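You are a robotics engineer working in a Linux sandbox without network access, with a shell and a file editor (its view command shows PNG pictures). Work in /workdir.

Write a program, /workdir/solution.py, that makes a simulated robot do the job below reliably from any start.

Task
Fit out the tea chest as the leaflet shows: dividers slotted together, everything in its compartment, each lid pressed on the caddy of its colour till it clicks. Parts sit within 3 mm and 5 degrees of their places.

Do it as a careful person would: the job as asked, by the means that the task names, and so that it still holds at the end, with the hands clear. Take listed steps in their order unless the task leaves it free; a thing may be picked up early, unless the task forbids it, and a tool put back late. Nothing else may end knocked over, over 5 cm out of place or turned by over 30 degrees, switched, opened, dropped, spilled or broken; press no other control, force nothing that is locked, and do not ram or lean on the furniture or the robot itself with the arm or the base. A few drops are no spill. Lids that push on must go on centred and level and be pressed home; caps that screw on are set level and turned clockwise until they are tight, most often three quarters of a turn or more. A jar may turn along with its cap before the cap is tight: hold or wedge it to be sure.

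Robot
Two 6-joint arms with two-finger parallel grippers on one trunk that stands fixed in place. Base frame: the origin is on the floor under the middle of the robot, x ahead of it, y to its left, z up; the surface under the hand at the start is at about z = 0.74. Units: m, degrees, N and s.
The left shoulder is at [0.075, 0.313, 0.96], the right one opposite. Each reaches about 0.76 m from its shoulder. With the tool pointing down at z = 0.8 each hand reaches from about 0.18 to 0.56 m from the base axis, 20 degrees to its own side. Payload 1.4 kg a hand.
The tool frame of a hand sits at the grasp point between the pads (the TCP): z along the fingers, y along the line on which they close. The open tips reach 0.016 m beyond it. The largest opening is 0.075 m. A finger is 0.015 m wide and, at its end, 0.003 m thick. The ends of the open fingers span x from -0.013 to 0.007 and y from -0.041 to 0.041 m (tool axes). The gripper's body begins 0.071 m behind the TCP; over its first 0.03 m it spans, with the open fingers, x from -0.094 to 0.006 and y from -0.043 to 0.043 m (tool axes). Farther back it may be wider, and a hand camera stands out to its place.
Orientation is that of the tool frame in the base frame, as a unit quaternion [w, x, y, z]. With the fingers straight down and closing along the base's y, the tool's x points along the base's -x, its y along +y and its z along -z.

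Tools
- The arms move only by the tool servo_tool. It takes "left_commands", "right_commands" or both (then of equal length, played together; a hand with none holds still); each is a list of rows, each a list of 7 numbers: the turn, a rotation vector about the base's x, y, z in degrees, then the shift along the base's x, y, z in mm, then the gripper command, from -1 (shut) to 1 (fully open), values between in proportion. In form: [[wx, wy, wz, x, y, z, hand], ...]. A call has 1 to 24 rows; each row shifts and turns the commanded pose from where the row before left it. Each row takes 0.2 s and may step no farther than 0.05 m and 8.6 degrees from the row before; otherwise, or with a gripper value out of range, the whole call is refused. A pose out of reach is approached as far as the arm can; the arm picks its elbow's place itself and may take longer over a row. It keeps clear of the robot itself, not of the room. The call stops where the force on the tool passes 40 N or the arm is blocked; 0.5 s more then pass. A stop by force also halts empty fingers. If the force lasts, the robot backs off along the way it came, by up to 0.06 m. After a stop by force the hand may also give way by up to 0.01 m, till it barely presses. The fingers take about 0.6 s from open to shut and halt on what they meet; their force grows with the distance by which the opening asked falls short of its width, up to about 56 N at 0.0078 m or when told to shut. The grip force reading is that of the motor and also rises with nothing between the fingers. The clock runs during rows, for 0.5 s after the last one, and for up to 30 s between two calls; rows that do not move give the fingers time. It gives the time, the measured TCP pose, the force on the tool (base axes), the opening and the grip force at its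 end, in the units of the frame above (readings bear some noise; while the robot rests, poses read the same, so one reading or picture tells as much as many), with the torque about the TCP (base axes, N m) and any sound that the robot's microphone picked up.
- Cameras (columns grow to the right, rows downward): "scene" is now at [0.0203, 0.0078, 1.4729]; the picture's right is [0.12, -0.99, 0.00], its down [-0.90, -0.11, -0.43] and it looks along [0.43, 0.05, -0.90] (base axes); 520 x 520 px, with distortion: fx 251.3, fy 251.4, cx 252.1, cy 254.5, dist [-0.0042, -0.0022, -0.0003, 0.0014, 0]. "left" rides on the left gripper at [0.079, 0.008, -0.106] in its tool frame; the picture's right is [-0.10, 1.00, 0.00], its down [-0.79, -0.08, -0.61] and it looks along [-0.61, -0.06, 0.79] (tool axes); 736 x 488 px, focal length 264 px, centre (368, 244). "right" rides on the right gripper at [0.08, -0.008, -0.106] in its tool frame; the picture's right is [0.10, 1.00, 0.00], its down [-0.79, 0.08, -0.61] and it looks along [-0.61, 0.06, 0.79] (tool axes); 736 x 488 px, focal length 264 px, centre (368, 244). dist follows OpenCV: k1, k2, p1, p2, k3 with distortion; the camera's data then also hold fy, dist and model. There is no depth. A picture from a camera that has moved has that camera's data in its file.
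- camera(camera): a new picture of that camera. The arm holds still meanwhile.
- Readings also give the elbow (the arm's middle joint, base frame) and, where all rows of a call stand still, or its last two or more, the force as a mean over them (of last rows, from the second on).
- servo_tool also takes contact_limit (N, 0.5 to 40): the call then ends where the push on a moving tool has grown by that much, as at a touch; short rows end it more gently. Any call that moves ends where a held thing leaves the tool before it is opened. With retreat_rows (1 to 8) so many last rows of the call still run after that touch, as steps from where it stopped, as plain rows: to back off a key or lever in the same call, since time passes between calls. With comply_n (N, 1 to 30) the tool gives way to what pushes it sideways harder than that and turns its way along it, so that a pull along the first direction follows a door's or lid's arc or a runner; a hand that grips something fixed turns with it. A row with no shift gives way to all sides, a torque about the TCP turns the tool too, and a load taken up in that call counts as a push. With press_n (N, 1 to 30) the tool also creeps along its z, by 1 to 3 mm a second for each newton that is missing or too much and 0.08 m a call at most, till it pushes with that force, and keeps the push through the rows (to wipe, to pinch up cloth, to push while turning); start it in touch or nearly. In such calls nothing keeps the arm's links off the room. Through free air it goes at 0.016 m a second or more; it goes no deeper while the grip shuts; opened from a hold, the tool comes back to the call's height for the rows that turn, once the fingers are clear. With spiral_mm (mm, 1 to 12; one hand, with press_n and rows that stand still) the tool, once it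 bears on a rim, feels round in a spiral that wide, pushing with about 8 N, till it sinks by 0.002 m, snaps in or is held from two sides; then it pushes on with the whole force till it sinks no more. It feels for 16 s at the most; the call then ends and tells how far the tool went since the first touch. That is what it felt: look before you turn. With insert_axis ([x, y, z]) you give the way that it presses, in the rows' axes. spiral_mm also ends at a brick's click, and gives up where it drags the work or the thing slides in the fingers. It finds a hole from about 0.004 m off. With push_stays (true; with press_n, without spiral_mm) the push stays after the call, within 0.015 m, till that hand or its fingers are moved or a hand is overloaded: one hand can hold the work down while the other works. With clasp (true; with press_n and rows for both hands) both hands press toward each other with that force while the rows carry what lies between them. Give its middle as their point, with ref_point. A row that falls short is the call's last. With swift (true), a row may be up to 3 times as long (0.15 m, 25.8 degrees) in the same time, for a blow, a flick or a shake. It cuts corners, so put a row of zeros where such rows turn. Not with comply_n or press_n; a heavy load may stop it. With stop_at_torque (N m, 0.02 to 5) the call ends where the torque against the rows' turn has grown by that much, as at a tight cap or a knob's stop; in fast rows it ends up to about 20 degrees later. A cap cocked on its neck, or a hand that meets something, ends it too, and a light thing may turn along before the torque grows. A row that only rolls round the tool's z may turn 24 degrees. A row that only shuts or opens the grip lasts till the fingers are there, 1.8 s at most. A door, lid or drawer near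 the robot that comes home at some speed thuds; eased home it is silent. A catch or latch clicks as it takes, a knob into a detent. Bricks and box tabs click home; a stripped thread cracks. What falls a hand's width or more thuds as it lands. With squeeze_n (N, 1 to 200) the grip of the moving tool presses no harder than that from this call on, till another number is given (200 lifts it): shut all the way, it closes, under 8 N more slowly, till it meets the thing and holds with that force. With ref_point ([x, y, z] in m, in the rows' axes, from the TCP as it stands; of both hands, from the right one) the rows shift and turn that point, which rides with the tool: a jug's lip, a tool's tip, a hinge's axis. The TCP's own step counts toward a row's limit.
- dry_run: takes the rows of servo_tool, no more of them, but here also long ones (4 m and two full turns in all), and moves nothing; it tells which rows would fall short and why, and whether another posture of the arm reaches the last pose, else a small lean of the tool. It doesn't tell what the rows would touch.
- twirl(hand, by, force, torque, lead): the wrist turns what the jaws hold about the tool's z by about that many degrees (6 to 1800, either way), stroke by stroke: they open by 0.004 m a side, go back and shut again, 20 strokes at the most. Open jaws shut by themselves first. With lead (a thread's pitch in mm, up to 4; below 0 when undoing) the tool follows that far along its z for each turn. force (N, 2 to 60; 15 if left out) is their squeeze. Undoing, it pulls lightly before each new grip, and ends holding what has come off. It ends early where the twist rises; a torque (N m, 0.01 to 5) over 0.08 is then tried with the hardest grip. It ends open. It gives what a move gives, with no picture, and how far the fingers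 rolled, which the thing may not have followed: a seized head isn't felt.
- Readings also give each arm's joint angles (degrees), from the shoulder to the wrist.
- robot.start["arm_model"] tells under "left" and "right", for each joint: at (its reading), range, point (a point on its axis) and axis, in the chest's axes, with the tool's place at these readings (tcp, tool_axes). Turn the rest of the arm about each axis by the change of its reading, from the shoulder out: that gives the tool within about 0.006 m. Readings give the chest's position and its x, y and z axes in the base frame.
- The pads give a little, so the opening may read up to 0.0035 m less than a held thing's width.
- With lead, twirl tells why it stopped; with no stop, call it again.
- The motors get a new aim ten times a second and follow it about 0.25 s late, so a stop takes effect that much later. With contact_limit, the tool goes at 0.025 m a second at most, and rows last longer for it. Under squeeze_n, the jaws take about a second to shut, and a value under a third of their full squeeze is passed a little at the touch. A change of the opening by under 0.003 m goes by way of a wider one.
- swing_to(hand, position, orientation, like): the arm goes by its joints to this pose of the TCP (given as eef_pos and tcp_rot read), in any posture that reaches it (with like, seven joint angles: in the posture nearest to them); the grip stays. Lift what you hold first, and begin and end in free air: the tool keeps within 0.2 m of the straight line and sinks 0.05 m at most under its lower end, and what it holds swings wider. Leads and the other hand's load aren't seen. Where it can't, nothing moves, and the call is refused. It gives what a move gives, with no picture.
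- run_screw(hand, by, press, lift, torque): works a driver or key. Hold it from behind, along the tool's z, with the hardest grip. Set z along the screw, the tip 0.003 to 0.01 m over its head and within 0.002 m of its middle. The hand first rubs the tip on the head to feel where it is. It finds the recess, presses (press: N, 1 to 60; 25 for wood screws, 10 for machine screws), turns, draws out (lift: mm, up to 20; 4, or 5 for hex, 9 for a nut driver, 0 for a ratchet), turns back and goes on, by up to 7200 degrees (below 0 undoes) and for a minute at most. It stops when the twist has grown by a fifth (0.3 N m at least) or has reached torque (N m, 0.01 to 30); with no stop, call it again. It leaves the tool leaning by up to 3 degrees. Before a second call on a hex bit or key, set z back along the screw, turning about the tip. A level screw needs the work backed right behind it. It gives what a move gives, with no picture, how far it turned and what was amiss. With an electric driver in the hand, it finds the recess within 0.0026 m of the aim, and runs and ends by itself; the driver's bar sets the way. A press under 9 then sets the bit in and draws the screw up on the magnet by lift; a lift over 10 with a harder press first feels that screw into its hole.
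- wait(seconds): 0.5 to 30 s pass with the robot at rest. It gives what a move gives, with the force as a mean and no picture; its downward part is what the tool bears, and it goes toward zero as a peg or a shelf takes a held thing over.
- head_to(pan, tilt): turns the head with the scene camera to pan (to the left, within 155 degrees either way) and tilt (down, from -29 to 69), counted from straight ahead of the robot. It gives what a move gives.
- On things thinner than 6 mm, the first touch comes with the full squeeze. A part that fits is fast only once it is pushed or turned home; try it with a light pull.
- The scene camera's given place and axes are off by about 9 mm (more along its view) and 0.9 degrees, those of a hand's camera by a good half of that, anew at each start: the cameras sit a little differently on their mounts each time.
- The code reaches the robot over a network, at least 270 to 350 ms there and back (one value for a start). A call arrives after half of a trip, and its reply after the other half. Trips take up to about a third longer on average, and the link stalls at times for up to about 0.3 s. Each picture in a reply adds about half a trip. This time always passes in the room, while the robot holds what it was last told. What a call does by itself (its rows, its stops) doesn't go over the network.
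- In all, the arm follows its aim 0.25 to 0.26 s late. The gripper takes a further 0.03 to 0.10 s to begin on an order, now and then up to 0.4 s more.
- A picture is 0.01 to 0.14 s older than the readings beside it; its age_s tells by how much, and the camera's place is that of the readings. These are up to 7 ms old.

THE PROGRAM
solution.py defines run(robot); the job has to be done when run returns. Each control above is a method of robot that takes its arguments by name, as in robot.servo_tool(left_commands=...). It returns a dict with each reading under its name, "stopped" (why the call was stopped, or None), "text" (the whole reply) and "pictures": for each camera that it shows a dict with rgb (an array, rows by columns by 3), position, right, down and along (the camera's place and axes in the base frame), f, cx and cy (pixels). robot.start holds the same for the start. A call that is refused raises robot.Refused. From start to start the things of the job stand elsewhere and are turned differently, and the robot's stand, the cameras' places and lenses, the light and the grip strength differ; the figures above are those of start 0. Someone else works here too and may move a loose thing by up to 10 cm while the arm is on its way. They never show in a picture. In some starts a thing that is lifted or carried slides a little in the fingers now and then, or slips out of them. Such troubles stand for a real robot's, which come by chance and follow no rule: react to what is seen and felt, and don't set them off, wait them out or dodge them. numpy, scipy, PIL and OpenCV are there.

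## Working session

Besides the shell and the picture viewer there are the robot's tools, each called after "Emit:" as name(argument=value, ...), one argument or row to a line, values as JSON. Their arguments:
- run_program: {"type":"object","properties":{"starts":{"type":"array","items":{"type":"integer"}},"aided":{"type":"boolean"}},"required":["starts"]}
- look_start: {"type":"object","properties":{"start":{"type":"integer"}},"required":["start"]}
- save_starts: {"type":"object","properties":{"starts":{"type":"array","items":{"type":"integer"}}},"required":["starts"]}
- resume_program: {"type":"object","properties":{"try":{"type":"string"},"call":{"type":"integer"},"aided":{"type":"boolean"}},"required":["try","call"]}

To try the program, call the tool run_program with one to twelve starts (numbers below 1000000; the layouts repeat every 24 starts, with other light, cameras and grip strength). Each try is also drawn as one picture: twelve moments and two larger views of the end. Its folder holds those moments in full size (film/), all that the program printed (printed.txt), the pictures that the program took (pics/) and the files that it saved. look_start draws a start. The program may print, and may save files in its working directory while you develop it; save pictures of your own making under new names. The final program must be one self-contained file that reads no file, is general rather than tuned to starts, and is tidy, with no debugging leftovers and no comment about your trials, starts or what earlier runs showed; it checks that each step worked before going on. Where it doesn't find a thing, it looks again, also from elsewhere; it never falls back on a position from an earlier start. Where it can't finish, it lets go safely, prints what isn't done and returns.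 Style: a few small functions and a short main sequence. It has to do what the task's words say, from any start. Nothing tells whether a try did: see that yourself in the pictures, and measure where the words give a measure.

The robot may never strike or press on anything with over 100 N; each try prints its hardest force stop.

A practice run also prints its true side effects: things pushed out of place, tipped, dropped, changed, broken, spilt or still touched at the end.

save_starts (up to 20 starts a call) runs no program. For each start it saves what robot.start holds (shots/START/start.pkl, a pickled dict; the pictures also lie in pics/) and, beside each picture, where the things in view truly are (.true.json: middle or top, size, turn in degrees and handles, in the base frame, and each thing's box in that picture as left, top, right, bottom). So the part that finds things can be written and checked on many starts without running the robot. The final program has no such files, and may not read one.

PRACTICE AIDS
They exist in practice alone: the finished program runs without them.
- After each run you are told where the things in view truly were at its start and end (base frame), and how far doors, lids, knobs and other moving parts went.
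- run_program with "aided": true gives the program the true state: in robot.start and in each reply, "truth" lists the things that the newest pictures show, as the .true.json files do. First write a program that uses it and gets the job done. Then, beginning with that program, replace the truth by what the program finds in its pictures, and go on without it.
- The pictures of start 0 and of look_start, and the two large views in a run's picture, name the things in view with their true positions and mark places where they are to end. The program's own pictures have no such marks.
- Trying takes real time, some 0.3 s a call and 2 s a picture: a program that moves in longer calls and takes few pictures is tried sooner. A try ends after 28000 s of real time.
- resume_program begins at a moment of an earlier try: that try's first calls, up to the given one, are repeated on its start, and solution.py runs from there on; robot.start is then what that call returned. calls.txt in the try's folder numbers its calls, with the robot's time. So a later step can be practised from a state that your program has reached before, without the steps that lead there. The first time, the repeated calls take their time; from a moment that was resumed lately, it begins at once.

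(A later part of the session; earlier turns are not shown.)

Emit:
run_program(
  starts=[76,74,82,48,49,51,53,35,36,37],
  aided=true,
)

```text
start 76: the program ran to its end; ended at 1587 s after 851 calls; force stops 0; side effects: none; picture: runs/019_start76/film.png
truly, at the start (base frame, m): long divider middle [0.488, 0.146, 0.767], turned 0.0 degrees; short divider middle [0.408, 0.188, 0.767], turned 0.0 degrees; short divider middle [0.408, 0.238, 0.767], turned 0.0 degrees; short divider middle [0.408, 0.288, 0.767], turned 0.0 degrees; short divider middle [0.408, 0.338, 0.767], turned 0.0 degrees; green tea caddy middle [0.691, -0.223, 0.77], turned 119.0 degrees; yellow tea caddy middle [0.454, -0.443, 0.778], turned -63.0 degrees; red tea caddy middle [0.577, -0.522, 0.775], turned -5.0 degrees; blue tea caddy middle [0.6, -0.297, 0.778], turned -90.0 degrees; purple tea caddy middle [0.314, -0.291, 0.774], turned -30.0 degrees; honey jar middle [0.639, 0.252, 0.777], turned 25.0 degrees; creamer jar middle [0.614, 0.352, 0.777], turned -128.0 degrees; pink sugar carton middle [0.531, 0.3, 0.777], turned 116.0 degrees; creamer jar middle [0.462, 0.434, 0.769], turned -130.0 degrees; honey jar middle [0.685, 0.473, 0.769], turned -117.0 degrees; green caddy lid middle [0.779, -0.393, 0.748], turned -116.0 degrees
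truly, at the end (base frame, m): long divider middle [0.514, -0.067, 0.767], turned -90.0 degrees; short divider middle [0.514, -0.15, 0.767], turned 0.0 degrees; short divider middle [0.514, -0.038, 0.767], turned 0.0 degrees; short divider middle [0.514, -0.094, 0.767], turned 0.0 degrees; short divider middle [0.515, 0.017, 0.767], turned 0.0 degrees; green tea caddy middle [0.544, 0.045, 0.778], turned 157.0 degrees; yellow tea caddy middle [0.542, -0.011, 0.778], turned 1.0 degrees; red tea caddy middle [0.542, -0.068, 0.778], turned 61.0 degrees; blue tea caddy middle [0.542, -0.123, 0.778], turned -95.0 degrees; purple tea caddy middle [0.542, -0.178, 0.778], turned -82.0 degrees; honey jar middle [0.486, -0.179, 0.777], turned -18.0 degrees; creamer jar middle [0.484, -0.122, 0.777], turned 173.0 degrees; pink sugar carton middle [0.486, -0.067, 0.777], turned 90.0 degrees; creamer jar middle [0.486, -0.01, 0.777], turned 170.0 degrees; honey jar middle [0.486, 0.046, 0.777], turned 139.0 degrees; green caddy lid middle [0.805, -0.391, 0.748], turned -121.0 degrees
Setback: the green lid was missed.
Setback: the green lid is out of reach.
Setback: the green lid is out of reach.
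Setback: the green lid is out of reach.
Setback: the green lid is out of reach.
Setback: the green lid is out of reach.
Setback: the green lid is out of reach.
Setback: the green lid is out of reach.
Setback: the green lid is out of reach.
Setback: the green lid is out of reach.
Setback: the green lid is out of reach.
Setback: the green lid is out of reach.
Setback: the green lid is out of reach.
Setback: the green lid is out of reach.
Setback: the green lid is out of reach.
Setback: the green lid is out of reach.
Setback: the green lid is out of reach.
Setback: the green lid is out of reach.
Not done: the green lid at y = 112 mm.

start 74: the program ran to its end; ended at 1718 s after 921 calls; force stops 0; side effects: none; picture: runs/019_start74/film.png
truly, at the start (base frame, m): long divider middle [0.488, 0.096, 0.767], turned 0.0 degrees; short divider middle [0.408, 0.138, 0.767], turned 0.0 degrees; short divider middle [0.408, 0.188, 0.767], turned 0.0 degrees; short divider middle [0.408, 0.238, 0.767], turned 0.0 degrees; short divider middle [0.408, 0.288, 0.767], turned 0.0 degrees; green tea caddy middle [0.813, -0.375, 0.77], turned 15.0 degrees; yellow tea caddy middle [0.34, -0.569, 0.776], turned 164.0 degrees; red tea caddy middle [0.596, -0.628, 0.77], turned 170.0 degrees; blue tea caddy middle [0.6, -0.347, 0.778], turned -90.0 degrees; purple tea caddy middle [0.675, -0.549, 0.77], turned -159.0 degrees; honey jar middle [0.507, 0.347, 0.769], turned -115.0 degrees; creamer jar middle [0.613, 0.313, 0.777], turned -157.0 degrees; pink sugar carton middle [0.531, 0.198, 0.777], turned 65.0 degrees; creamer jar middle [0.415, 0.415, 0.769], turned 89.0 degrees; honey jar middle [0.707, 0.327, 0.769], turned -56.0 degrees; green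 caddy lid middle [0.315, -0.37, 0.753], turned 169.0 degrees
truly, at the end (base frame, m): long divider middle [0.514, -0.118, 0.767], turned 90.0 degrees; short divider middle [0.515, -0.202, 0.767], turned 0.0 degrees; short divider middle [0.515, -0.146, 0.767], turned 0.0 degrees; short divider middle [0.514, -0.034, 0.767], turned 0.0 degrees; short divider middle [0.514, -0.09, 0.767], turned 0.0 degrees; green tea caddy middle [0.544, -0.005, 0.778], turned 118.0 degrees; yellow tea caddy middle [0.542, -0.062, 0.778], turned -86.0 degrees; red tea caddy middle [0.543, -0.118, 0.778], turned -105.0 degrees; blue tea caddy middle [0.542, -0.173, 0.778], turned -35.0 degrees; purple tea caddy middle [0.542, -0.231, 0.778], turned -64.0 degrees; honey jar middle [0.486, -0.005, 0.777], turned 69.0 degrees; creamer jar middle [0.486, -0.174, 0.777], turned 70.0 degrees; pink sugar carton middle [0.486, -0.117, 0.777], turned 0.0 degrees; creamer jar middle [0.486, -0.063, 0.777], turned -51.0 degrees; honey jar middle [0.488, -0.229, 0.777], turned -135.0 degrees; green caddy lid middle [0.544, -0.005, 0.806], turned -93.0 degrees
Setback: the green caddy is not where it was.
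Setback: the amber jar has slipped out.
Setback: the amber jar is not to be seen.
Setback: the amber jar has slipped out.
Setback: the amber jar has slipped out.

start 82: the program ran to its end; ended at 1494 s after 819 calls; force stops 0; side effects: none; picture: runs/019_start82/film.png
truly, at the start (base frame, m): long divider middle [0.488, 0.246, 0.767], turned 0.0 degrees; short divider middle [0.408, 0.288, 0.767], turned 0.0 degrees; short divider middle [0.408, 0.338, 0.767], turned 0.0 degrees; short divider middle [0.408, 0.388, 0.767], turned 0.0 degrees; short divider middle [0.408, 0.438, 0.767], turned 0.0 degrees; green tea caddy middle [0.78, -0.297, 0.77], turned -122.0 degrees; yellow tea caddy middle [0.528, -0.325, 0.778], turned -90.0 degrees; red tea caddy middle [0.491, -0.46, 0.77], turned 38.0 degrees; blue tea caddy middle [0.6, -0.197, 0.778], turned -90.0 degrees; purple tea caddy middle [0.654, -0.455, 0.77], turned 93.0 degrees; honey jar middle [0.681, 0.331, 0.769], turned -55.0 degrees; creamer jar middle [0.433, 0.577, 0.769], turned -134.0 degrees; pink sugar carton middle [0.736, 0.5, 0.769], turned 2.0 degrees; creamer jar middle [0.697, 0.407, 0.769], turned 175.0 degrees; honey jar middle [0.553, 0.537, 0.769], turned -30.0 degrees; green caddy lid middle [0.405, -0.373, 0.756], turned -38.0 degrees
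truly, at the end (base frame, m): long divider middle [0.512, 0.033, 0.767], turned -90.0 degrees; short divider middle [0.512, -0.052, 0.767], turned 0.0 degrees; short divider middle [0.512, 0.005, 0.767], turned 0.0 degrees; short divider middle [0.512, 0.061, 0.767], turned 0.0 degrees; short divider middle [0.513, 0.117, 0.767], turned 0.0 degrees; green tea caddy middle [0.539, 0.144, 0.778], turned -67.0 degrees; yellow tea caddy middle [0.539, 0.088, 0.778], turned -4.0 degrees; red tea caddy middle [0.539, 0.031, 0.778], turned 106.0 degrees; blue tea caddy middle [0.539, -0.025, 0.778], turned -38.0 degrees; purple tea caddy middle [0.54, -0.08, 0.778], turned 134.0 degrees; honey jar middle [0.485, 0.146, 0.777], turned -131.0 degrees; creamer jar middle [0.483, -0.023, 0.777], turned 87.0 degrees; pink sugar carton middle [0.484, 0.032, 0.777], turned 0.0 degrees; creamer jar middle [0.484, 0.09, 0.777], turned 80.0 degrees; honey jar middle [0.483, -0.078, 0.777], turned -99.0 degrees; green caddy lid middle [0.539, 0.144, 0.806], turned 1.0 degrees
Setback: something holds the right hand up.
Setback: the blue caddy is not where it was.

start 48: the program ran to its end; ended at 1423 s after 814 calls; force stops 0; side effects: none; picture: runs/019_start48/film.png
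truly, at the start (base frame, m): long divider middle [0.488, 0.246, 0.767], turned 0.0 degrees; short divider middle [0.408, 0.288, 0.767], turned 0.0 degrees; short divider middle [0.408, 0.338, 0.767], turned 0.0 degrees; short divider middle [0.408, 0.388, 0.767], turned 0.0 degrees; short divider middle [0.408, 0.438, 0.767], turned 0.0 degrees; green tea caddy middle [0.598, -0.463, 0.77], turned -98.0 degrees; yellow tea caddy middle [0.489, -0.365, 0.778], turned -10.0 degrees; red tea caddy middle [0.619, -0.389, 0.778], turned -2.0 degrees; blue tea caddy middle [0.776, -0.388, 0.77], turned -66.0 degrees; purple tea caddy middle [0.528, -0.239, 0.778], turned -90.0 degrees; honey jar middle [0.736, 0.432, 0.769], turned -40.0 degrees; creamer jar middle [0.404, 0.542, 0.769], turned -80.0 degrees; pink sugar carton middle [0.528, 0.323, 0.777], turned -145.0 degrees; creamer jar middle [0.704, 0.258, 0.769], turned -47.0 degrees; honey jar middle [0.585, 0.536, 0.769], turned 177.0 degrees; green caddy lid middle [0.352, -0.421, 0.753], turned -90.0 degrees
truly, at the end (base frame, m): long divider middle [0.513, 0.033, 0.767], turned -90.0 degrees; short divider middle [0.514, -0.051, 0.767], turned 0.0 degrees; short divider middle [0.514, 0.004, 0.767], turned 0.0 degrees; short divider middle [0.513, 0.061, 0.767], turned 1.0 degrees; short divider middle [0.513, 0.117, 0.767], turned 0.0 degrees; green tea caddy middle [0.541, 0.145, 0.778], turned -34.0 degrees; yellow tea caddy middle [0.541, 0.09, 0.778], turned 48.0 degrees; red tea caddy middle [0.543, 0.035, 0.778], turned 52.0 degrees; blue tea caddy middle [0.542, -0.024, 0.778], turned -16.0 degrees; purple tea caddy middle [0.542, -0.08, 0.778], turned -65.0 degrees; honey jar middle [0.486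, 0.145, 0.777], turned -85.0 degrees; creamer jar middle [0.487, -0.023, 0.777], turned -160.0 degrees; pink sugar carton middle [0.485, 0.033, 0.777], turned 90.0 degrees; creamer jar middle [0.486, 0.087, 0.777], turned -28.0 degrees; honey jar middle [0.484, -0.08, 0.777], turned 110.0 degrees; green caddy lid middle [0.541, 0.145, 0.806], turned 112.0 degrees
Setback: the blue lid is not where it was.

start 49: the program ran to its end; ended at 1737 s after 874 calls; force stops 0; side effects: none; picture: runs/019_start49/film.png
truly, at the start (base frame, m): long divider middle [0.488, 0.146, 0.767], turned 0.0 degrees; short divider middle [0.408, 0.188, 0.767], turned 0.0 degrees; short divider middle [0.408, 0.238, 0.767], turned 0.0 degrees; short divider middle [0.408, 0.288, 0.767], turned 0.0 degrees; short divider middle [0.408, 0.338, 0.767], turned 0.0 degrees; green tea caddy middle [0.547, -0.567, 0.77], turned 165.0 degrees; yellow tea caddy middle [0.518, -0.466, 0.778], turned 47.0 degrees; red tea caddy middle [0.722, -0.531, 0.77], turned -148.0 degrees; blue tea caddy middle [0.607, -0.457, 0.778], turned 170.0 degrees; purple tea caddy middle [0.528, -0.339, 0.778], turned -90.0 degrees; honey jar middle [0.655, 0.443, 0.769], turned 116.0 degrees; creamer jar middle [0.306, 0.244, 0.769], turned -64.0 degrees; pink sugar carton middle [0.391, 0.463, 0.769], turned -150.0 degrees; creamer jar middle [0.491, 0.432, 0.769], turned 82.0 degrees; honey jar middle [0.705, 0.34, 0.761], turned -81.0 degrees; green caddy lid middle [0.428, -0.517, 0.754], turned -39.0 degrees
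truly, at the end (base frame, m): long divider middle [0.514, -0.065, 0.767], turned -90.0 degrees; short divider middle [0.514, -0.15, 0.767], turned 0.0 degrees; short divider middle [0.515, 0.018, 0.767], turned 0.0 degrees; short divider middle [0.515, -0.094, 0.767], turned 0.0 degrees; short divider middle [0.515, -0.038, 0.767], turned 0.0 degrees; green tea caddy middle [0.542, 0.047, 0.778], turned -121.0 degrees; yellow tea caddy middle [0.541, -0.011, 0.778], turned 117.0 degrees; red tea caddy middle [0.543, -0.066, 0.778], turned -106.0 degrees; blue tea caddy middle [0.541, -0.123, 0.778], turned -129.0 degrees; purple tea caddy middle [0.543, -0.177, 0.778], turned -50.0 degrees; honey jar middle [0.486, -0.178, 0.777], turned 64.0 degrees; creamer jar middle [0.487, -0.121, 0.777], turned -90.0 degrees; pink sugar carton middle [0.486, -0.065, 0.777], turned 90.0 degrees; creamer jar middle [0.487, -0.009, 0.777], turned 8.0 degrees; honey jar middle [0.486, 0.047, 0.777], turned -49.0 degrees; green caddy lid middle [0.542, 0.047, 0.806], turned 34.0 degrees
Setback: the yellow caddy has slipped out.
Setback: the yellow caddy has slipped out.
Setback: the yellow caddy is out of reach.
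Setback: the right hand cannot get at the yellow caddy.
Setback: the yellow caddy is out of reach.
Setback: the yellow caddy is out of reach.
Setback: the yellow caddy is out of reach.
Setback: the yellow caddy is out of reach.
Setback: the yellow caddy is out of reach.
Setback: the yellow caddy is out of reach.
Setback: the green lid is not where it was.
Setback: the fingers do not get round the blue closed caddy.

start 51: the program ran to its end; ended at 1371 s after 767 calls; force stops 0; side effects: none; picture: runs/019_start51/film.png
truly, at the start (base frame, m): long divider middle [0.488, 0.246, 0.767], turned 0.0 degrees; short divider middle [0.408, 0.288, 0.767], turned 0.0 degrees; short divider middle [0.408, 0.338, 0.767], turned 0.0 degrees; short divider middle [0.408, 0.388, 0.767], turned 0.0 degrees; short divider middle [0.408, 0.438, 0.767], turned 0.0 degrees; green tea caddy middle [0.614, -0.34, 0.778], turned -122.0 degrees; yellow tea caddy middle [0.614, -0.482, 0.77], turned -59.0 degrees; red tea caddy middle [0.518, -0.337, 0.778], turned -7.0 degrees; blue tea caddy middle [0.773, -0.363, 0.77], turned 75.0 degrees; purple tea caddy middle [0.305, -0.218, 0.77], turned 155.0 degrees; honey jar middle [0.501, 0.524, 0.769], turned -33.0 degrees; creamer jar middle [0.53, 0.432, 0.777], turned -15.0 degrees; pink sugar carton middle [0.671, 0.439, 0.773], turned -97.0 degrees; creamer jar middle [0.57, 0.345, 0.777], turned -144.0 degrees; honey jar middle [0.394, 0.538, 0.769], turned 171.0 degrees; green caddy lid middle [0.424, -0.341, 0.756], turned -131.0 degrees
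truly, at the end (base frame, m): long divider middle [0.513, 0.033, 0.767], turned -90.0 degrees; short divider middle [0.513, -0.052, 0.767], turned 0.0 degrees; short divider middle [0.513, 0.005, 0.767], turned 0.0 degrees; short divider middle [0.513, 0.061, 0.767], turned 0.0 degrees; short divider middle [0.513, 0.117, 0.767], turned 0.0 degrees; green tea caddy middle [0.539, 0.145, 0.778], turned -67.0 degrees; yellow tea caddy middle [0.54, 0.09, 0.778], turned -21.0 degrees; red tea caddy middle [0.54, 0.035, 0.778], turned 43.0 degrees; blue tea caddy middle [0.541, -0.026, 0.778], turned 122.0 degrees; purple tea caddy middle [0.54, -0.08, 0.778], turned 147.0 degrees; honey jar middle [0.485, 0.146, 0.777], turned -89.0 degrees; creamer jar middle [0.485, -0.024, 0.777], turned -79.0 degrees; pink sugar carton middle [0.485, 0.032, 0.777], turned -90.0 degrees; creamer jar middle [0.485, 0.088, 0.777], turned 175.0 degrees; honey jar middle [0.485, -0.079, 0.777], turned 109.0 degrees; green caddy lid middle [0.539, 0.145, 0.806], turned 6.0 degrees
Setback: the red caddy is not where it was.
Setback: the red lid has not clicked.

start 53: the program ran to its end; ended at 1562 s after 877 calls; force stops 0; side effects: none; picture: runs/019_start53/film.png
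truly, at the start (base frame, m): long divider middle [0.488, 0.346, 0.767], turned 0.0 degrees; short divider middle [0.408, 0.388, 0.767], turned 0.0 degrees; short divider middle [0.408, 0.438, 0.767], turned 0.0 degrees; short divider middle [0.408, 0.488, 0.767], turned 0.0 degrees; short divider middle [0.408, 0.538, 0.767], turned 0.0 degrees; green tea caddy middle [0.597, -0.282, 0.778], turned 75.0 degrees; yellow tea caddy middle [0.617, -0.388, 0.77], turned -6.0 degrees; red tea caddy middle [0.724, -0.317, 0.77], turned -52.0 degrees; blue tea caddy middle [0.787, -0.172, 0.77], turned -126.0 degrees; purple tea caddy middle [0.368, 0.172, 0.77], turned 99.0 degrees; honey jar middle [0.51, 0.491, 0.777], turned -24.0 degrees; creamer jar middle [0.625, 0.489, 0.777], turned -67.0 degrees; pink sugar carton middle [0.641, 0.623, 0.769], turned 132.0 degrees; creamer jar middle [0.489, 0.627, 0.769], turned -9.0 degrees; honey jar middle [0.562, 0.629, 0.761], turned -1.0 degrees; green caddy lid middle [0.476, -0.301, 0.756], turned -33.0 degrees
truly, at the end (base frame, m): long divider middle [0.512, 0.133, 0.767], turned -90.0 degrees; short divider middle [0.513, 0.049, 0.767], turned 0.0 degrees; short divider middle [0.513, 0.104, 0.767], turned 0.0 degrees; short divider middle [0.513, 0.161, 0.767], turned 0.0 degrees; short divider middle [0.512, 0.217, 0.767], turned 0.0 degrees; green tea caddy middle [0.541, 0.244, 0.778], turned 114.0 degrees; yellow tea caddy middle [0.54, 0.189, 0.778], turned 39.0 degrees; red tea caddy middle [0.54, 0.134, 0.778], turned -14.0 degrees; blue tea caddy middle [0.542, 0.077, 0.778], turned -116.0 degrees; purple tea caddy middle [0.54, 0.02, 0.778], turned 88.0 degrees; honey jar middle [0.485, 0.02,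 0.777], turned -12.0 degrees; creamer jar middle [0.484, 0.188, 0.777], turned -130.0 degrees; pink sugar carton middle [0.485, 0.132, 0.777], turned 90.0 degrees; creamer jar middle [0.483, 0.076, 0.777], turned -108.0 degrees; honey jar middle [0.484, 0.245, 0.777], turned -33.0 degrees; green caddy lid middle [0.541, 0.244, 0.806], turned 1.0 degrees
Setback: the green lid is not where it was.

start 35: the program ran to its end; ended at 1961 s after 907 calls; force stops 0; side effects: none; picture: runs/019_start35/film.png
truly, at the start (base frame, m): long divider middle [0.488, 0.246, 0.767], turned 0.0 degrees; short divider middle [0.408, 0.288, 0.767], turned 0.0 degrees; short divider middle [0.408, 0.338, 0.767], turned 0.0 degrees; short divider middle [0.408, 0.388, 0.767], turned 0.0 degrees; short divider middle [0.408, 0.438, 0.767], turned 0.0 degrees; green tea caddy middle [0.524, -0.504, 0.77], turned 122.0 degrees; yellow tea caddy middle [0.479, -0.373, 0.778], turned 26.0 degrees; red tea caddy middle [0.316, -0.441, 0.77], turned -74.0 degrees; blue tea caddy middle [0.6, -0.197, 0.778], turned -90.0 degrees; purple tea caddy middle [0.679, -0.384, 0.77], turned -27.0 degrees; honey jar middle [0.52, 0.346, 0.777], turned 163.0 degrees; creamer jar middle [0.714, 0.45, 0.769], turned -164.0 degrees; pink sugar carton middle [0.525, 0.426, 0.777], turned 53.0 degrees; creamer jar middle [0.436, 0.561, 0.769], turned 33.0 degrees; honey jar middle [0.611, 0.432, 0.777], turned 94.0 degrees; green caddy lid middle [0.315, -0.172, 0.753], turned 42.0 degrees
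truly, at the end (base frame, m): long divider middle [0.537, 0.042, 0.767], turned -97.0 degrees; short divider middle [0.528, -0.042, 0.767], turned -7.0 degrees; short divider middle [0.534, 0.014, 0.767], turned -7.0 degrees; short divider middle [0.541, 0.07, 0.767], turned -7.0 degrees; short divider middle [0.547, 0.126, 0.767], turned -7.0 degrees; green tea caddy middle [0.578, 0.151, 0.778], turned -162.0 degrees; yellow tea caddy middle [0.571, 0.096, 0.778], turned 127.0 degrees; red tea caddy middle [0.565, 0.039, 0.778], turned 30.0 degrees; blue tea caddy middle [0.557, -0.018, 0.778], turned -57.0 degrees; purple tea caddy middle [0.551, -0.073, 0.778], turned 47.0 degrees; honey jar middle [0.523, 0.157, 0.777], turned 118.0 degrees; creamer jar middle [0.502, -0.011, 0.777], turned 149.0 degrees; pink sugar carton middle [0.51, 0.044, 0.777], turned -97.0 degrees; creamer jar middle [0.516, 0.101, 0.777], turned 28.0 degrees; honey jar middle [0.497, -0.066, 0.777], turned 24.0 degrees; green caddy lid middle [0.578, 0.151, 0.806], turned 136.0 degrees
Setback: the yellow caddy has not come down to its seat.
Setback: the yellow caddy has not come down to its seat.
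Setback: the purple caddy is not where it was.
Setback: the right hand cannot get at the white jar.
Setback: the white jar is out of reach.
Setback: the white jar is not where it was.
Setback: the left hand cannot get at the white jar.
Setback: the white jar is out of reach.
Setback: the white jar is not where it was.
Setback: the white jar is out of reach.
Setback: the white jar is not where it was.
Setback: the white jar is out of reach.
Setback: the white jar is not where it was.
Setback: the white jar is out of reach.
Setback: the white jar is not to be seen.

start 36: the program ran to its end; ended at 1518 s after 818 calls; force stops 0; side effects: none; picture: runs/019_start36/film.png
truly, at the start (base frame, m): long divider middle [0.488, 0.146, 0.767], turned 0.0 degrees; short divider middle [0.408, 0.188, 0.767], turned 0.0 degrees; short divider middle [0.408, 0.238, 0.767], turned 0.0 degrees; short divider middle [0.408, 0.288, 0.767], turned 0.0 degrees; short divider middle [0.408, 0.338, 0.767], turned 0.0 degrees; green tea caddy middle [0.67, -0.458, 0.77], turned 7.0 degrees; yellow tea caddy middle [0.573, -0.558, 0.77], turned -88.0 degrees; red tea caddy middle [0.785, -0.42, 0.77], turned -59.0 degrees; blue tea caddy middle [0.6, -0.297, 0.778], turned -90.0 degrees; purple tea caddy middle [0.528, -0.339, 0.778], turned -90.0 degrees; honey jar middle [0.664, 0.228, 0.773], turned -64.0 degrees; creamer jar middle [0.513, 0.225, 0.777], turned -9.0 degrees; pink sugar carton middle [0.418, 0.413, 0.769], turned -141.0 degrees; creamer jar middle [0.673, 0.426, 0.769], turned -109.0 degrees; honey jar middle [0.511, 0.344, 0.777], turned -90.0 degrees; green caddy lid middle [0.322, -0.498, 0.753], turned -174.0 degrees
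truly, at the end (base frame, m): long divider middle [0.515, -0.065, 0.767], turned 90.0 degrees; short divider middle [0.516, -0.148, 0.767], turned 0.0 degrees; short divider middle [0.516, 0.019, 0.767], turned 0.0 degrees; short divider middle [0.516, -0.093, 0.767], turned 0.0 degrees; short divider middle [0.516, -0.037, 0.767], turned 0.0 degrees; green tea caddy middle [0.542, 0.047, 0.778], turned 72.0 degrees; yellow tea caddy middle [0.542, -0.009, 0.778], turned -35.0 degrees; red tea caddy middle [0.543, -0.066, 0.778], turned -23.0 degrees; blue tea caddy middle [0.543, -0.121, 0.778], turned -72.0 degrees; purple tea caddy middle [0.543, -0.177, 0.778], turned -52.0 degrees; honey jar middle [0.488, 0.048, 0.777], turned -89.0 degrees; creamer jar middle [0.486, -0.12, 0.777], turned -45.0 degrees; pink sugar carton middle [0.487, -0.065, 0.777], turned 180.0 degrees; creamer jar middle [0.487, -0.009, 0.777], turned -157.0 degrees; honey jar middle [0.487, -0.176, 0.777], turned -155.0 degrees; green caddy lid middle [0.542, 0.047, 0.806], turned -2.0 degrees
Setback: the yellow caddy has slipped out.
Setback: something holds the right hand up.
Setback: something holds the right hand up.
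Setback: the pink carton has slipped out.
Setback: the chest is not where it was.

start 37: the program ran to its end; ended at 1296 s after 692 calls; force stops 0; side effects: none; picture: runs/019_start37/film.png
truly, at the start (base frame, m): long divider middle [0.488, 0.146, 0.767], turned 0.0 degrees; short divider middle [0.408, 0.188, 0.767], turned 0.0 degrees; short divider middle [0.408, 0.238, 0.767], turned 0.0 degrees; short divider middle [0.408, 0.288, 0.767], turned 0.0 degrees; short divider middle [0.408, 0.338, 0.767], turned 0.0 degrees; green tea caddy middle [0.302, -0.438, 0.77], turned -97.0 degrees; yellow tea caddy middle [0.666, -0.474, 0.774], turned 153.0 degrees; red tea caddy middle [0.532, -0.525, 0.774], turned 81.0 degrees; blue tea caddy middle [0.6, -0.297, 0.778], turned -90.0 degrees; purple tea caddy middle [0.528, -0.339, 0.778], turned -90.0 degrees; honey jar middle [0.679, 0.266, 0.769], turned -91.0 degrees; creamer jar middle [0.547, 0.464, 0.769], turned 136.0 degrees; pink sugar carton middle [0.636, 0.401, 0.773], turned -82.0 degrees; creamer jar middle [0.38, 0.442, 0.769], turned -58.0 degrees; honey jar middle [0.595, 0.31, 0.777], turned 83.0 degrees; green caddy lid middle [0.448, -0.467, 0.756], turned 180.0 degrees
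truly, at the end (base frame, m): long divider middle [0.514, -0.067, 0.767], turned 90.0 degrees; short divider middle [0.514, -0.151, 0.767], turned 0.0 degrees; short divider middle [0.514, 0.017, 0.767], turned 0.0 degrees; short divider middle [0.513, -0.095, 0.767], turned 0.0 degrees; short divider middle [0.514, -0.039, 0.767], turned 0.0 degrees; green tea caddy middle [0.542, 0.046, 0.778], turned 1.0 degrees; yellow tea caddy middle [0.541, -0.013, 0.778], turned 165.0 degrees; red tea caddy middle [0.542, -0.068, 0.778], turned 150.0 degrees; blue tea caddy middle [0.542, -0.124, 0.778], turned 16.0 degrees; purple tea caddy middle [0.542, -0.18, 0.778], turned -43.0 degrees; honey jar middle [0.486, 0.045, 0.777], turned -85.0 degrees; creamer jar middle [0.487, -0.011, 0.777], turned 95.0 degrees; pink sugar carton middle [0.485, -0.066, 0.777], turned -90.0 degrees; creamer jar middle [0.484, -0.122, 0.777], turned -115.0 degrees; honey jar middle [0.486, -0.179, 0.777], turned 35.0 degrees; green caddy lid middle [0.542, 0.046, 0.806], turned -124.0 degrees
Setback: the amber jar is not where it was.
```

```bash
cd /workdir; timeout 200 python3 ev.py 019 2>&1 | cut -c1-260; grep -A14 "PLAN green lid" runs/019_start76/out.txt | cut -c1-200 | head -16
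```

```text
caddy held 0 68 mean [ 0.24 -0.13 -0.07] sd [1.58 0.44 1.69] | true off rms 3.8
caddy held 27 36 mean [ 0.12 -0.09  0.17] sd [0.58 0.42 0.52] | true off rms 4.4
caddy stowed 0 69 mean [ 0.24 -0.16 -0.01] sd [0.43 0.44 0.13] | true off rms 1.6
caddy stowed 27 31 mean [0.34 0.08 0.02] sd [0.37 0.47 0.17] | true off rms 2.3
caddy review 0 3 mean [ 0.58  0.63 -0.07] sd [0.05 0.06 0.03] | true off rms 1.7
closed caddy stowed 0 134 mean [ 0.24 -0.17 -0.05] sd [0.5  0.47 0.15] | true off rms 2.4
closed caddy stowed 27 34 mean [ 0.8  -0.11 -0.04] sd [0.66 0.58 0.18] | true off rms 2.7
closed caddy review 0 71 mean [-0.03 -0.2  -0.02] sd [0.34 0.44 0.03] | true off rms 1.4
lid held 0 14 mean [ 0.82  0.07 -0.62] sd [0.69 0.62 0.69] | true off rms 3.3
lid held 27 6 mean [ 1.06 -0.2  -0.19] sd [0.15 0.21 0.41] | true off rms 3.8
lid over 0 7 mean [ 0.84  0.19 -0.53] sd [0.89 1.12 1.08] | true off rms 2.2
lid over 27 3 mean [1.19 0.19 0.32] sd [0.08 0.5  0.74] | true off rms 2.2
jar held 0 56 mean [ 0.45 -0.28 -0.38] sd [0.62 0.51 0.63] | true off rms 3.9
jar held 27 24 mean [-0.06 -0.23  0.39] sd [0.7  0.63 0.77] | true off rms 4.6
jar stowed 0 50 mean [ 0.35 -0.13 -0.07] sd [0.47 0.48 0.14] | true off rms 1.9
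jar stowed 27 18 mean [ 0.26 -0.17  0.01] sd [0.43 0.41 0.13] | true off rms 1.9
jar review 0 59 mean [ 0.06  0.03 -0.02] sd [0.38 0.44 0.07] | true off rms 1.1
carton held 0 16 mean [-0.21  0.21 -0.84] sd [0.34 0.33 0.4 ] | true off rms 2.5
carton held 27 4 mean [ 0.59 -0.24 -0.74] sd [0.26 0.29 0.47] | true off rms 4.7
carton stowed 0 8 mean [-0.21  0.14 -0.39] sd [0.42 0.42 0.16] | true off rms 0.9
carton stowed 27 2 mean [ 0.24 -0.24 -0.35] sd [0.13 0.33 0.05] | true off rms 1.0
carton review 0 15 mean [-0.11  0.02 -0.01] sd [0.34 0.4  0.04] | true off rms 1.0
[333 p115 t594] PLAN green lid at y = 112 mm right 66.83
[334 p115 t599]   move right 11 miss [ 0.34 -0.49  1.26 -0.42 -0.32 -0.23] F [1.7, 0.4, 0.3]
[335 p116 t599]   sight green lid [-2.42 -0.58 -1.55  0.11  0.46 -0.48] q 0.87 1.00 shown 0.93 [0.49 0.33 0.41 0.34 0.26 1.39]
[335 p116 t599] take green lid right 60.86 tilt 54.57 55.00 at [ 772.42 -396.09  737.21    0.07    0.42    2.27]
[336 p116 t602]   move right 7 miss [0.31 1.76 1.54 0.26 0.08 0.29] F [-5.0, 0.8, 0.8]
[337 p117 t602]   sight green lid [-0.13 -0.92  0.29 -0.1   0.14  0.03] q 0.99 0.41 shown 0.91 [0.55 0.33 0.33 0.22 0.21 3.8 ]
[338 p117 t603]     nudge [ 1.14  2.13  1.19  0.26 -0.05  0.12]
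[339 p117 t605]   move right 3 miss [-3.06 -0.34 -3.88  0.08  0.98 -0.12] F [-4.6, 1.2, 4.3]
[340 p117 t606]     nudge [-2.78 -0.88 -3.18 -0.08  1.   -0.2 ]
[341 p117 t607]     nudge [-1.81 -0.61 -1.53 -0.06  0.48 -0.09]
[342 p117 t608]     nudge [-1.5  -0.21 -2.23  0.16  0.62 -0.1 ]
[343 p117 t610] gripped green lid 0.10 [-1.93 -0.24 -2.72  0.1   0.63 -0.08]
[344 p117 t611] SETBACK the green lid was missed
[345 p117 t614]   move right 10 miss [ 3.16  0.14 -8.9  -0.05 -0.78  0.23] F [0.4, -0.1, -1.0]
[346 p117 t616]   move right 2 miss [-0.34  0.1  -0.89  0.   -0.    0.02] F [-0.2, 0.2, -0.4]
--
```

```bash
cd /workdir && cat tp.py; timeout 100 python3 tp.py 019_start76 right 335 346; cat tq.py | head -30
```

```text
from dev import *
def tool(r,h):
    w,x,y,z=r[h+'_tcp_rot']; P=shift(*np.multiply(r[h+'_eef_pos'],1000)); P[:3,:3]=Rotation.from_quat([x,y,z,w]).as_matrix(); return P
L=readlog(sys.argv[1]); h=sys.argv[2]; s=1 if h=='left' else -1
M=inv(tool(L[0][2],h))@campose(L[0][2]['pictures'][h])
for a,b in zip(map(int,sys.argv[3::2]),map(int,sys.argv[4::2])):
  for i in range(a,b):
    n,k,r=L[i]
    if n=='camera':
        if k['camera']!=h: continue
        p=r['pictures'][h]; T=campose(p)@inv(M); print(i,'   cam',place_of(T),inverse(s,T)[0],'age',p['age_s'])
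    else:
        T=tool(r,h); q,sl=inverse(s,T); rows=np.array(k.get(h+'_commands',[[0]*7])); print(i,'servo ',place_of(T),q,'slack %.1f'%sl,r[h+'_force'],len(rows),'cmd',rows[:,3:6].sum(0),'t',r['clock'])
  print()
335    cam [ 752.6  -393.32  858.67] [-8.58 71.79 35.43 16.15 85.51 -2.51] age 0.088
336 servo  [ 760.8 -388.8  784.6] [-7.44 83.44 28.16 12.53 89.35  1.08] slack 4.1 [-5.0, 0.8, 0.8] 8 cmd [  8.52   5.8  -74.16] t 602.3
337    cam [ 761.11 -388.92  783.78] [-7.44 83.8  27.61 12.7  89.4   1.08] age 0.081
338 servo  [ 761.3 -391.5  784.6] [-7.61 84.19 26.61 13.32 89.52  1.08] slack 3.2 [-5.3, 0.7, 1.7] 1 cmd [-0.77 -3.8  -0.02] t 603.9
339 servo  [ 757.2 -394.   762.3] [-7.79 86.18 26.95 12.   89.76  0.86] slack 3.4 [-4.6, 1.2, 4.3] 4 cmd [ -3.98  -4.67 -27.41] t 605.6
340 servo  [ 757.7 -393.   763. ] [-7.66 86.39 26.36 12.37 89.92  0.78] slack 3.1 [2.8, -1.0, 2.7] 1 cmd [2.67 2.01 2.61] t 606.6
341 servo  [ 758.7 -392.2  764.7] [-7.62 85.75 27.63 11.22 89.78  0.79] slack 3.8 [11.1, -0.5, 0.4] 1 cmd [2.24 1.22 2.07] t 607.6
342 servo  [ 758.8 -393.5  764. ] [-7.76 86.52 26.1  12.16 89.67  0.95] slack 3.0 [11.2, -1.9, 0.2] 1 cmd [1.43 0.58 0.72] t 608.6
343 servo  [ 758.5 -392.5  763.5] [-7.67 86.17 26.94 11.67 89.69  0.9 ] slack 3.4 [-3.7, 1.3, 3.6] 2 cmd [0. 0. 0.] t 610.3
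344 servo  [ 761.3 -392.7  766.1] [-7.68 86.86 25.38 11.86 89.56  0.73] slack 2.7 [-4.5, 0.7, 2.2] 2 cmd [0. 0. 0.] t 611.9
345 servo  [ 754.2 -390.9  848.3] [-7.66 72.79 35.76 14.79 89.35  0.65] slack 9.5 [0.4, -0.1, -1.0] 11 cmd [-7.34  1.67 98.68] t 614.9

from dev import *
def tool(r,h):
    w,x,y,z=r[h+'_tcp_rot']; P=shift(*np.multiply(r[h+'_eef_pos'],1000)); P[:3,:3]=Rotation.from_quat([x,y,z,w]).as_matrix(); return P
A=[];B=[]
for run in sorted(glob.glob('runs/01[3-9]*')):
  if not os.path.exists(run+'/log.pkl'): continue
  L=readlog(run[5:])
  for h,s in(('left',1),('right',-1)):
    M=inv(tool(L[0][2],h))@campose(L[0][2]['pictures'][h]); last=None
    for i in range(1,len(L)):
        n,k,r=L[i]
        if n=='camera':
            if k['camera']==h and h+'_commands' in L[i-1][1]:
                T=campose(r['pictures'][h])@inv(M); A.append((inverse(s,T)[1],norm(place_of(T)-place_of(last)),run[5:]))
        elif h+'_commands' in k:
            T=tool(r,h); rows=np.array(k[h+'_commands'])
            if len(rows)==1 and last is not None and norm(rows[0,3:6])<6:
                e=place_of(T)-place_of(last)-rows[0,3:6]; B.append((inverse(s,T)[1],norm(e[:2]),abs(e[2]),norm(np.array(r[h+'_force']))))
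            last=T
B=np.array(B); a=np.array([x[:2] for x in A])
for lo,hi in zip(e:=[0,4,6,9,12,16,20,30,45,70,300],e[1:]):
    k=(a[:,0]>=lo)&(a[:,0]<hi); m=(B[:,0]>=lo)&(B[:,0]<hi)
    print(lo,hi,k.sum(),'creep',np.percentile(a[k,1],[50,90,98]),'| nudge',m.sum(),'xy',np.percentile(B[m,1],[50,90]),'z',np.percentile(B[m,2],[50,90]),'F',np.percentile(B[m,3],[50,90]))
```

```bash
cd /workdir && grep -n -E "SETBACK|search |DONE|FAILED" runs/019_start49/out.txt | cut -c1-170 | head -70
```

```text
151:[82 p35 t198] DONE wood long divider at y = 0 mm 1 0.00
223:[122 p51 t258] DONE wood short divider at y = -84 mm 1 0.00
292:[163 p65 t318] DONE wood short divider at y = -28 mm 1 0.00
337:[189 p75 t364] DONE wood short divider at y = 28 mm 1 0.00
387:[220 p85 t411] DONE wood short divider at y = 84 mm 1 0.00
423:[247 p91 t456] DONE green caddy at y = 112 mm 1 3.70
438:[258 p93 t475] SETBACK the yellow caddy has slipped out
462:[266 p96 t495] search yellow caddy [ 516.32 -444.96  773.3    24.35  118.17  117.87]
476:[276 p98 t531] SETBACK the yellow caddy has slipped out
500:[284 p101 t553] search yellow caddy [ 548.01 -454.92  773.47   36.31  118.98  123.09]
502:[284 p101 t553] SETBACK the yellow caddy is out of reach
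517:[291 p104 t585] search yellow caddy [ 547.2  -451.46  775.11   19.17  118.07  111.03]
522:[293 p105 t602] SETBACK the right hand cannot get at the yellow caddy
524:[293 p105 t602] SETBACK the yellow caddy is out of reach
548:[303 p109 t630] search yellow caddy [ 545.4  -455.47  774.51   11.52  113.82  109.12]
550:[303 p109 t630] SETBACK the yellow caddy is out of reach
571:[310 p112 t662] search yellow caddy [ 548.01 -456.9   773.48   19.14  118.07  116.23]
573:[310 p112 t662] SETBACK the yellow caddy is out of reach
592:[317 p115 t692] search yellow caddy [ 550.47 -454.88  770.9    22.63  117.75  117.32]
594:[317 p115 t692] SETBACK the yellow caddy is out of reach
610:[326 p119 t724] search yellow caddy [ 549.5  -454.02  771.58   16.47  116.73  112.94]
612:[326 p119 t724] SETBACK the yellow caddy is out of reach
633:[335 p123 t751] search yellow caddy [ 547.97 -454.33  772.91   25.    117.59  116.62]
635:[335 p123 t751] SETBACK the yellow caddy is out of reach
636:[335 p123 t751] FAILED yellow caddy at y = 56 mm 9 False
690:[373 p131 t834] DONE red caddy at y = 0 mm 2 3.48
726:[400 p137 t876] DONE blue caddy at y = -56 mm 1 0.82
757:[421 p143 t907] DONE purple caddy at y = -112 mm 1 0.50
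764:[425 p145 t917] SETBACK the green lid is not where it was
792:[436 p149 t941] search green lid [ 358.88 -602.1   738.54   -0.02   -0.03   -4.92]
841:[467 p156 t1002] DONE green closed caddy at y = 112 mm 2 0.84
842:[467 p156 t1002] FAILED yellow lid at y = 56 mm 0 False
934:[520 p168 t1083] DONE red closed caddy at y = 0 mm 2 0.49
997:[560 p177 t1148] SETBACK the fingers do not get round the blue closed caddy
998:[560 p177 t1148] DONE blue closed caddy at y = -56 mm 2 1.68
1048:[590 p184 t1196] DONE purple closed caddy at y = -112 mm 1 1.04
1099:[629 p192 t1268] DONE pink carton at y = 0 mm 2 0.54
1149:[669 p200 t1353] DONE amber jar at y = -112 mm 2 0.31
1187:[697 p206 t1396] DONE white jar at y = -56 mm 1 1.02
1225:[725 p212 t1442] DONE white jar at y = 56 mm 1 1.20
1294:[783 p222 t1561] DONE amber jar at y = 112 mm 3 0.57
1357:[794 p226 t1588] DONE wood long divider at y = 0 mm 0 0.00
1358:[794 p226 t1588] DONE wood short divider at y = -84 mm 0 0.00
1359:[794 p226 t1588] DONE wood short divider at y = -28 mm 0 0.00
1360:[794 p226 t1588] DONE wood short divider at y = 28 mm 0 0.00
1361:[794 p226 t1588] DONE wood short divider at y = 84 mm 0 0.00
1410:[832 p234 t1660] DONE yellow caddy at y = 56 mm 2 1.02
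1411:[832 p234 t1660] DONE green closed caddy at y = 112 mm 0 1.21
1461:[863 p241 t1707] DONE yellow closed caddy at y = 56 mm 1 1.54
1462:[863 p241 t1707] DONE red closed caddy at y = 0 mm 0 0.78
1463:[863 p241 t1707] DONE blue closed caddy at y = -56 mm 0 2.13
1464:[863 p241 t1707] DONE purple closed caddy at y = -112 mm 0 0.87
1465:[863 p241 t1707] DONE pink carton at y = 0 mm 0 0.61
1466:[863 p241 t1707] DONE amber jar at y = -112 mm 0 0.34
1467:[863 p241 t1707] DONE white jar at y = -56 mm 0 0.96
1468:[863 p241 t1707] DONE white jar at y = 56 mm 0 1.18
1469:[863 p241 t1707] DONE amber jar at y = 112 mm 0 0.87
```

```bash
cd /workdir && grep -n -E "SETBACK|search |DONE|FAILED" runs/019_start35/out.txt | cut -c1-170 | head -70
```

```text
257:[123 p52 t245] DONE wood long divider at y = 0 mm 1 0.00
327:[165 p66 t305] DONE wood short divider at y = -84 mm 1 0.00
392:[202 p80 t361] DONE wood short divider at y = -28 mm 1 0.00
440:[231 p90 t409] DONE wood short divider at y = 28 mm 1 0.00
486:[258 p100 t456] DONE wood short divider at y = 84 mm 1 0.00
537:[298 p108 t532] DONE green caddy at y = 112 mm 2 1.00
578:[330 p115 t604] SETBACK the yellow caddy has not come down to its seat
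601:[346 p118 t627] SETBACK the yellow caddy has not come down to its seat
624:[362 p122 t657] DONE yellow caddy at y = 56 mm 4 1.70
657:[386 p128 t700] DONE red caddy at y = 0 mm 1 2.02
687:[406 p134 t732] DONE blue caddy at y = -56 mm 1 2.86
691:[408 p135 t738] SETBACK the purple caddy is not where it was
704:[419 p139 t769] search purple caddy [ 683.8  -293.77  741.55    0.04    0.33   -8.9 ]
750:[454 p147 t833] DONE purple caddy at y = -112 mm 3 1.68
798:[484 p154 t886] DONE green closed caddy at y = 112 mm 1 0.83
861:[526 p163 t971] DONE yellow closed caddy at y = 56 mm 2 1.24
911:[557 p170 t1021] DONE red closed caddy at y = 0 mm 1 0.90
961:[587 p177 t1068] DONE blue closed caddy at y = -56 mm 1 1.89
1009:[615 p184 t1115] DONE purple closed caddy at y = -112 mm 1 0.68
1053:[647 p192 t1177] DONE pink carton at y = 0 mm 2 0.80
1089:[673 p198 t1218] DONE amber jar at y = -112 mm 1 0.77
1142:[715 p206 t1301] DONE white jar at y = -56 mm 2 0.86
1147:[717 p207 t1310] SETBACK the right hand cannot get at the white jar
1150:[718 p207 t1312] SETBACK the white jar is out of reach
1176:[728 p211 t1342] search white jar [ 724.45 -139.    765.22    7.89 -113.81 -130.73]
1180:[730 p212 t1368] SETBACK the white jar is not where it was
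1206:[740 p216 t1392] search white jar [ 722.89 -145.58  766.8     5.54 -119.75 -128.85]
1211:[743 p217 t1423] SETBACK the left hand cannot get at the white jar
1213:[743 p217 t1423] SETBACK the white jar is out of reach
1239:[754 p221 t1454] search white jar [713.45 117.69 777.72 107.73  37.74  30.73]
1243:[756 p222 t1482] SETBACK the white jar is not where it was
1269:[765 p225 t1510] search white jar [787.34 113.89 760.75  11.15 111.52 125.9 ]
1271:[765 p225 t1510] SETBACK the white jar is out of reach
1296:[774 p229 t1554] search white jar [739.45 278.72 764.36  92.02   2.39  -1.15]
1300:[776 p230 t1585] SETBACK the white jar is not where it was
1326:[786 p234 t1609] search white jar [788.39 115.64 772.02 101.25  -9.75  -8.93]
1328:[786 p234 t1609] SETBACK the white jar is out of reach
1353:[794 p237 t1658] search white jar [ 751.27  167.61  760.94    6.66 -122.33 -130.13]
1357:[796 p238 t1685] SETBACK the white jar is not where it was
1358:[796 p238 t1685] FAILED white jar at y = 56 mm 9 False
1402:[817 p244 t1721] DONE amber jar at y = 112 mm 1 0.73
1465:[828 p248 t1750] DONE wood long divider at y = 0 mm 0 0.00
1466:[828 p248 t1750] DONE wood short divider at y = -84 mm 0 0.00
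1467:[828 p248 t1750] DONE wood short divider at y = -28 mm 0 0.00
1468:[828 p248 t1750] DONE wood short divider at y = 28 mm 0 0.00
1469:[828 p248 t1750] DONE wood short divider at y = 84 mm 0 0.00
1470:[828 p248 t1750] DONE green closed caddy at y = 112 mm 0 1.15
1471:[828 p248 t1750] DONE yellow closed caddy at y = 56 mm 0 1.82
1472:[828 p248 t1750] DONE red closed caddy at y = 0 mm 0 1.03
1473:[828 p248 t1750] DONE blue closed caddy at y = -56 mm 0 2.38
1474:[828 p248 t1750] DONE purple closed caddy at y = -112 mm 0 0.99
1475:[828 p248 t1750] DONE pink carton at y = 0 mm 0 1.25
1476:[828 p248 t1750] DONE amber jar at y = -112 mm 0 0.26
1477:[828 p248 t1750] DONE white jar at y = -56 mm 0 1.20
1502:[837 p252 t1774] search white jar [799.24 219.81 770.46   3.39 125.81 125.72]
1504:[837 p252 t1774] SETBACK the white jar is out of reach
1529:[846 p256 t1816] search white jar None
1530:[846 p256 t1816] SETBACK the white jar is not to be seen
1566:[872 p268 t1884] search white jar [432.66 561.94 739.06   1.57  -0.37  17.05]
1600:[896 p274 t1932] DONE white jar at y = 56 mm 3 0.49
1601:[896 p274 t1932] DONE amber jar at y = 112 mm 0 0.59
```

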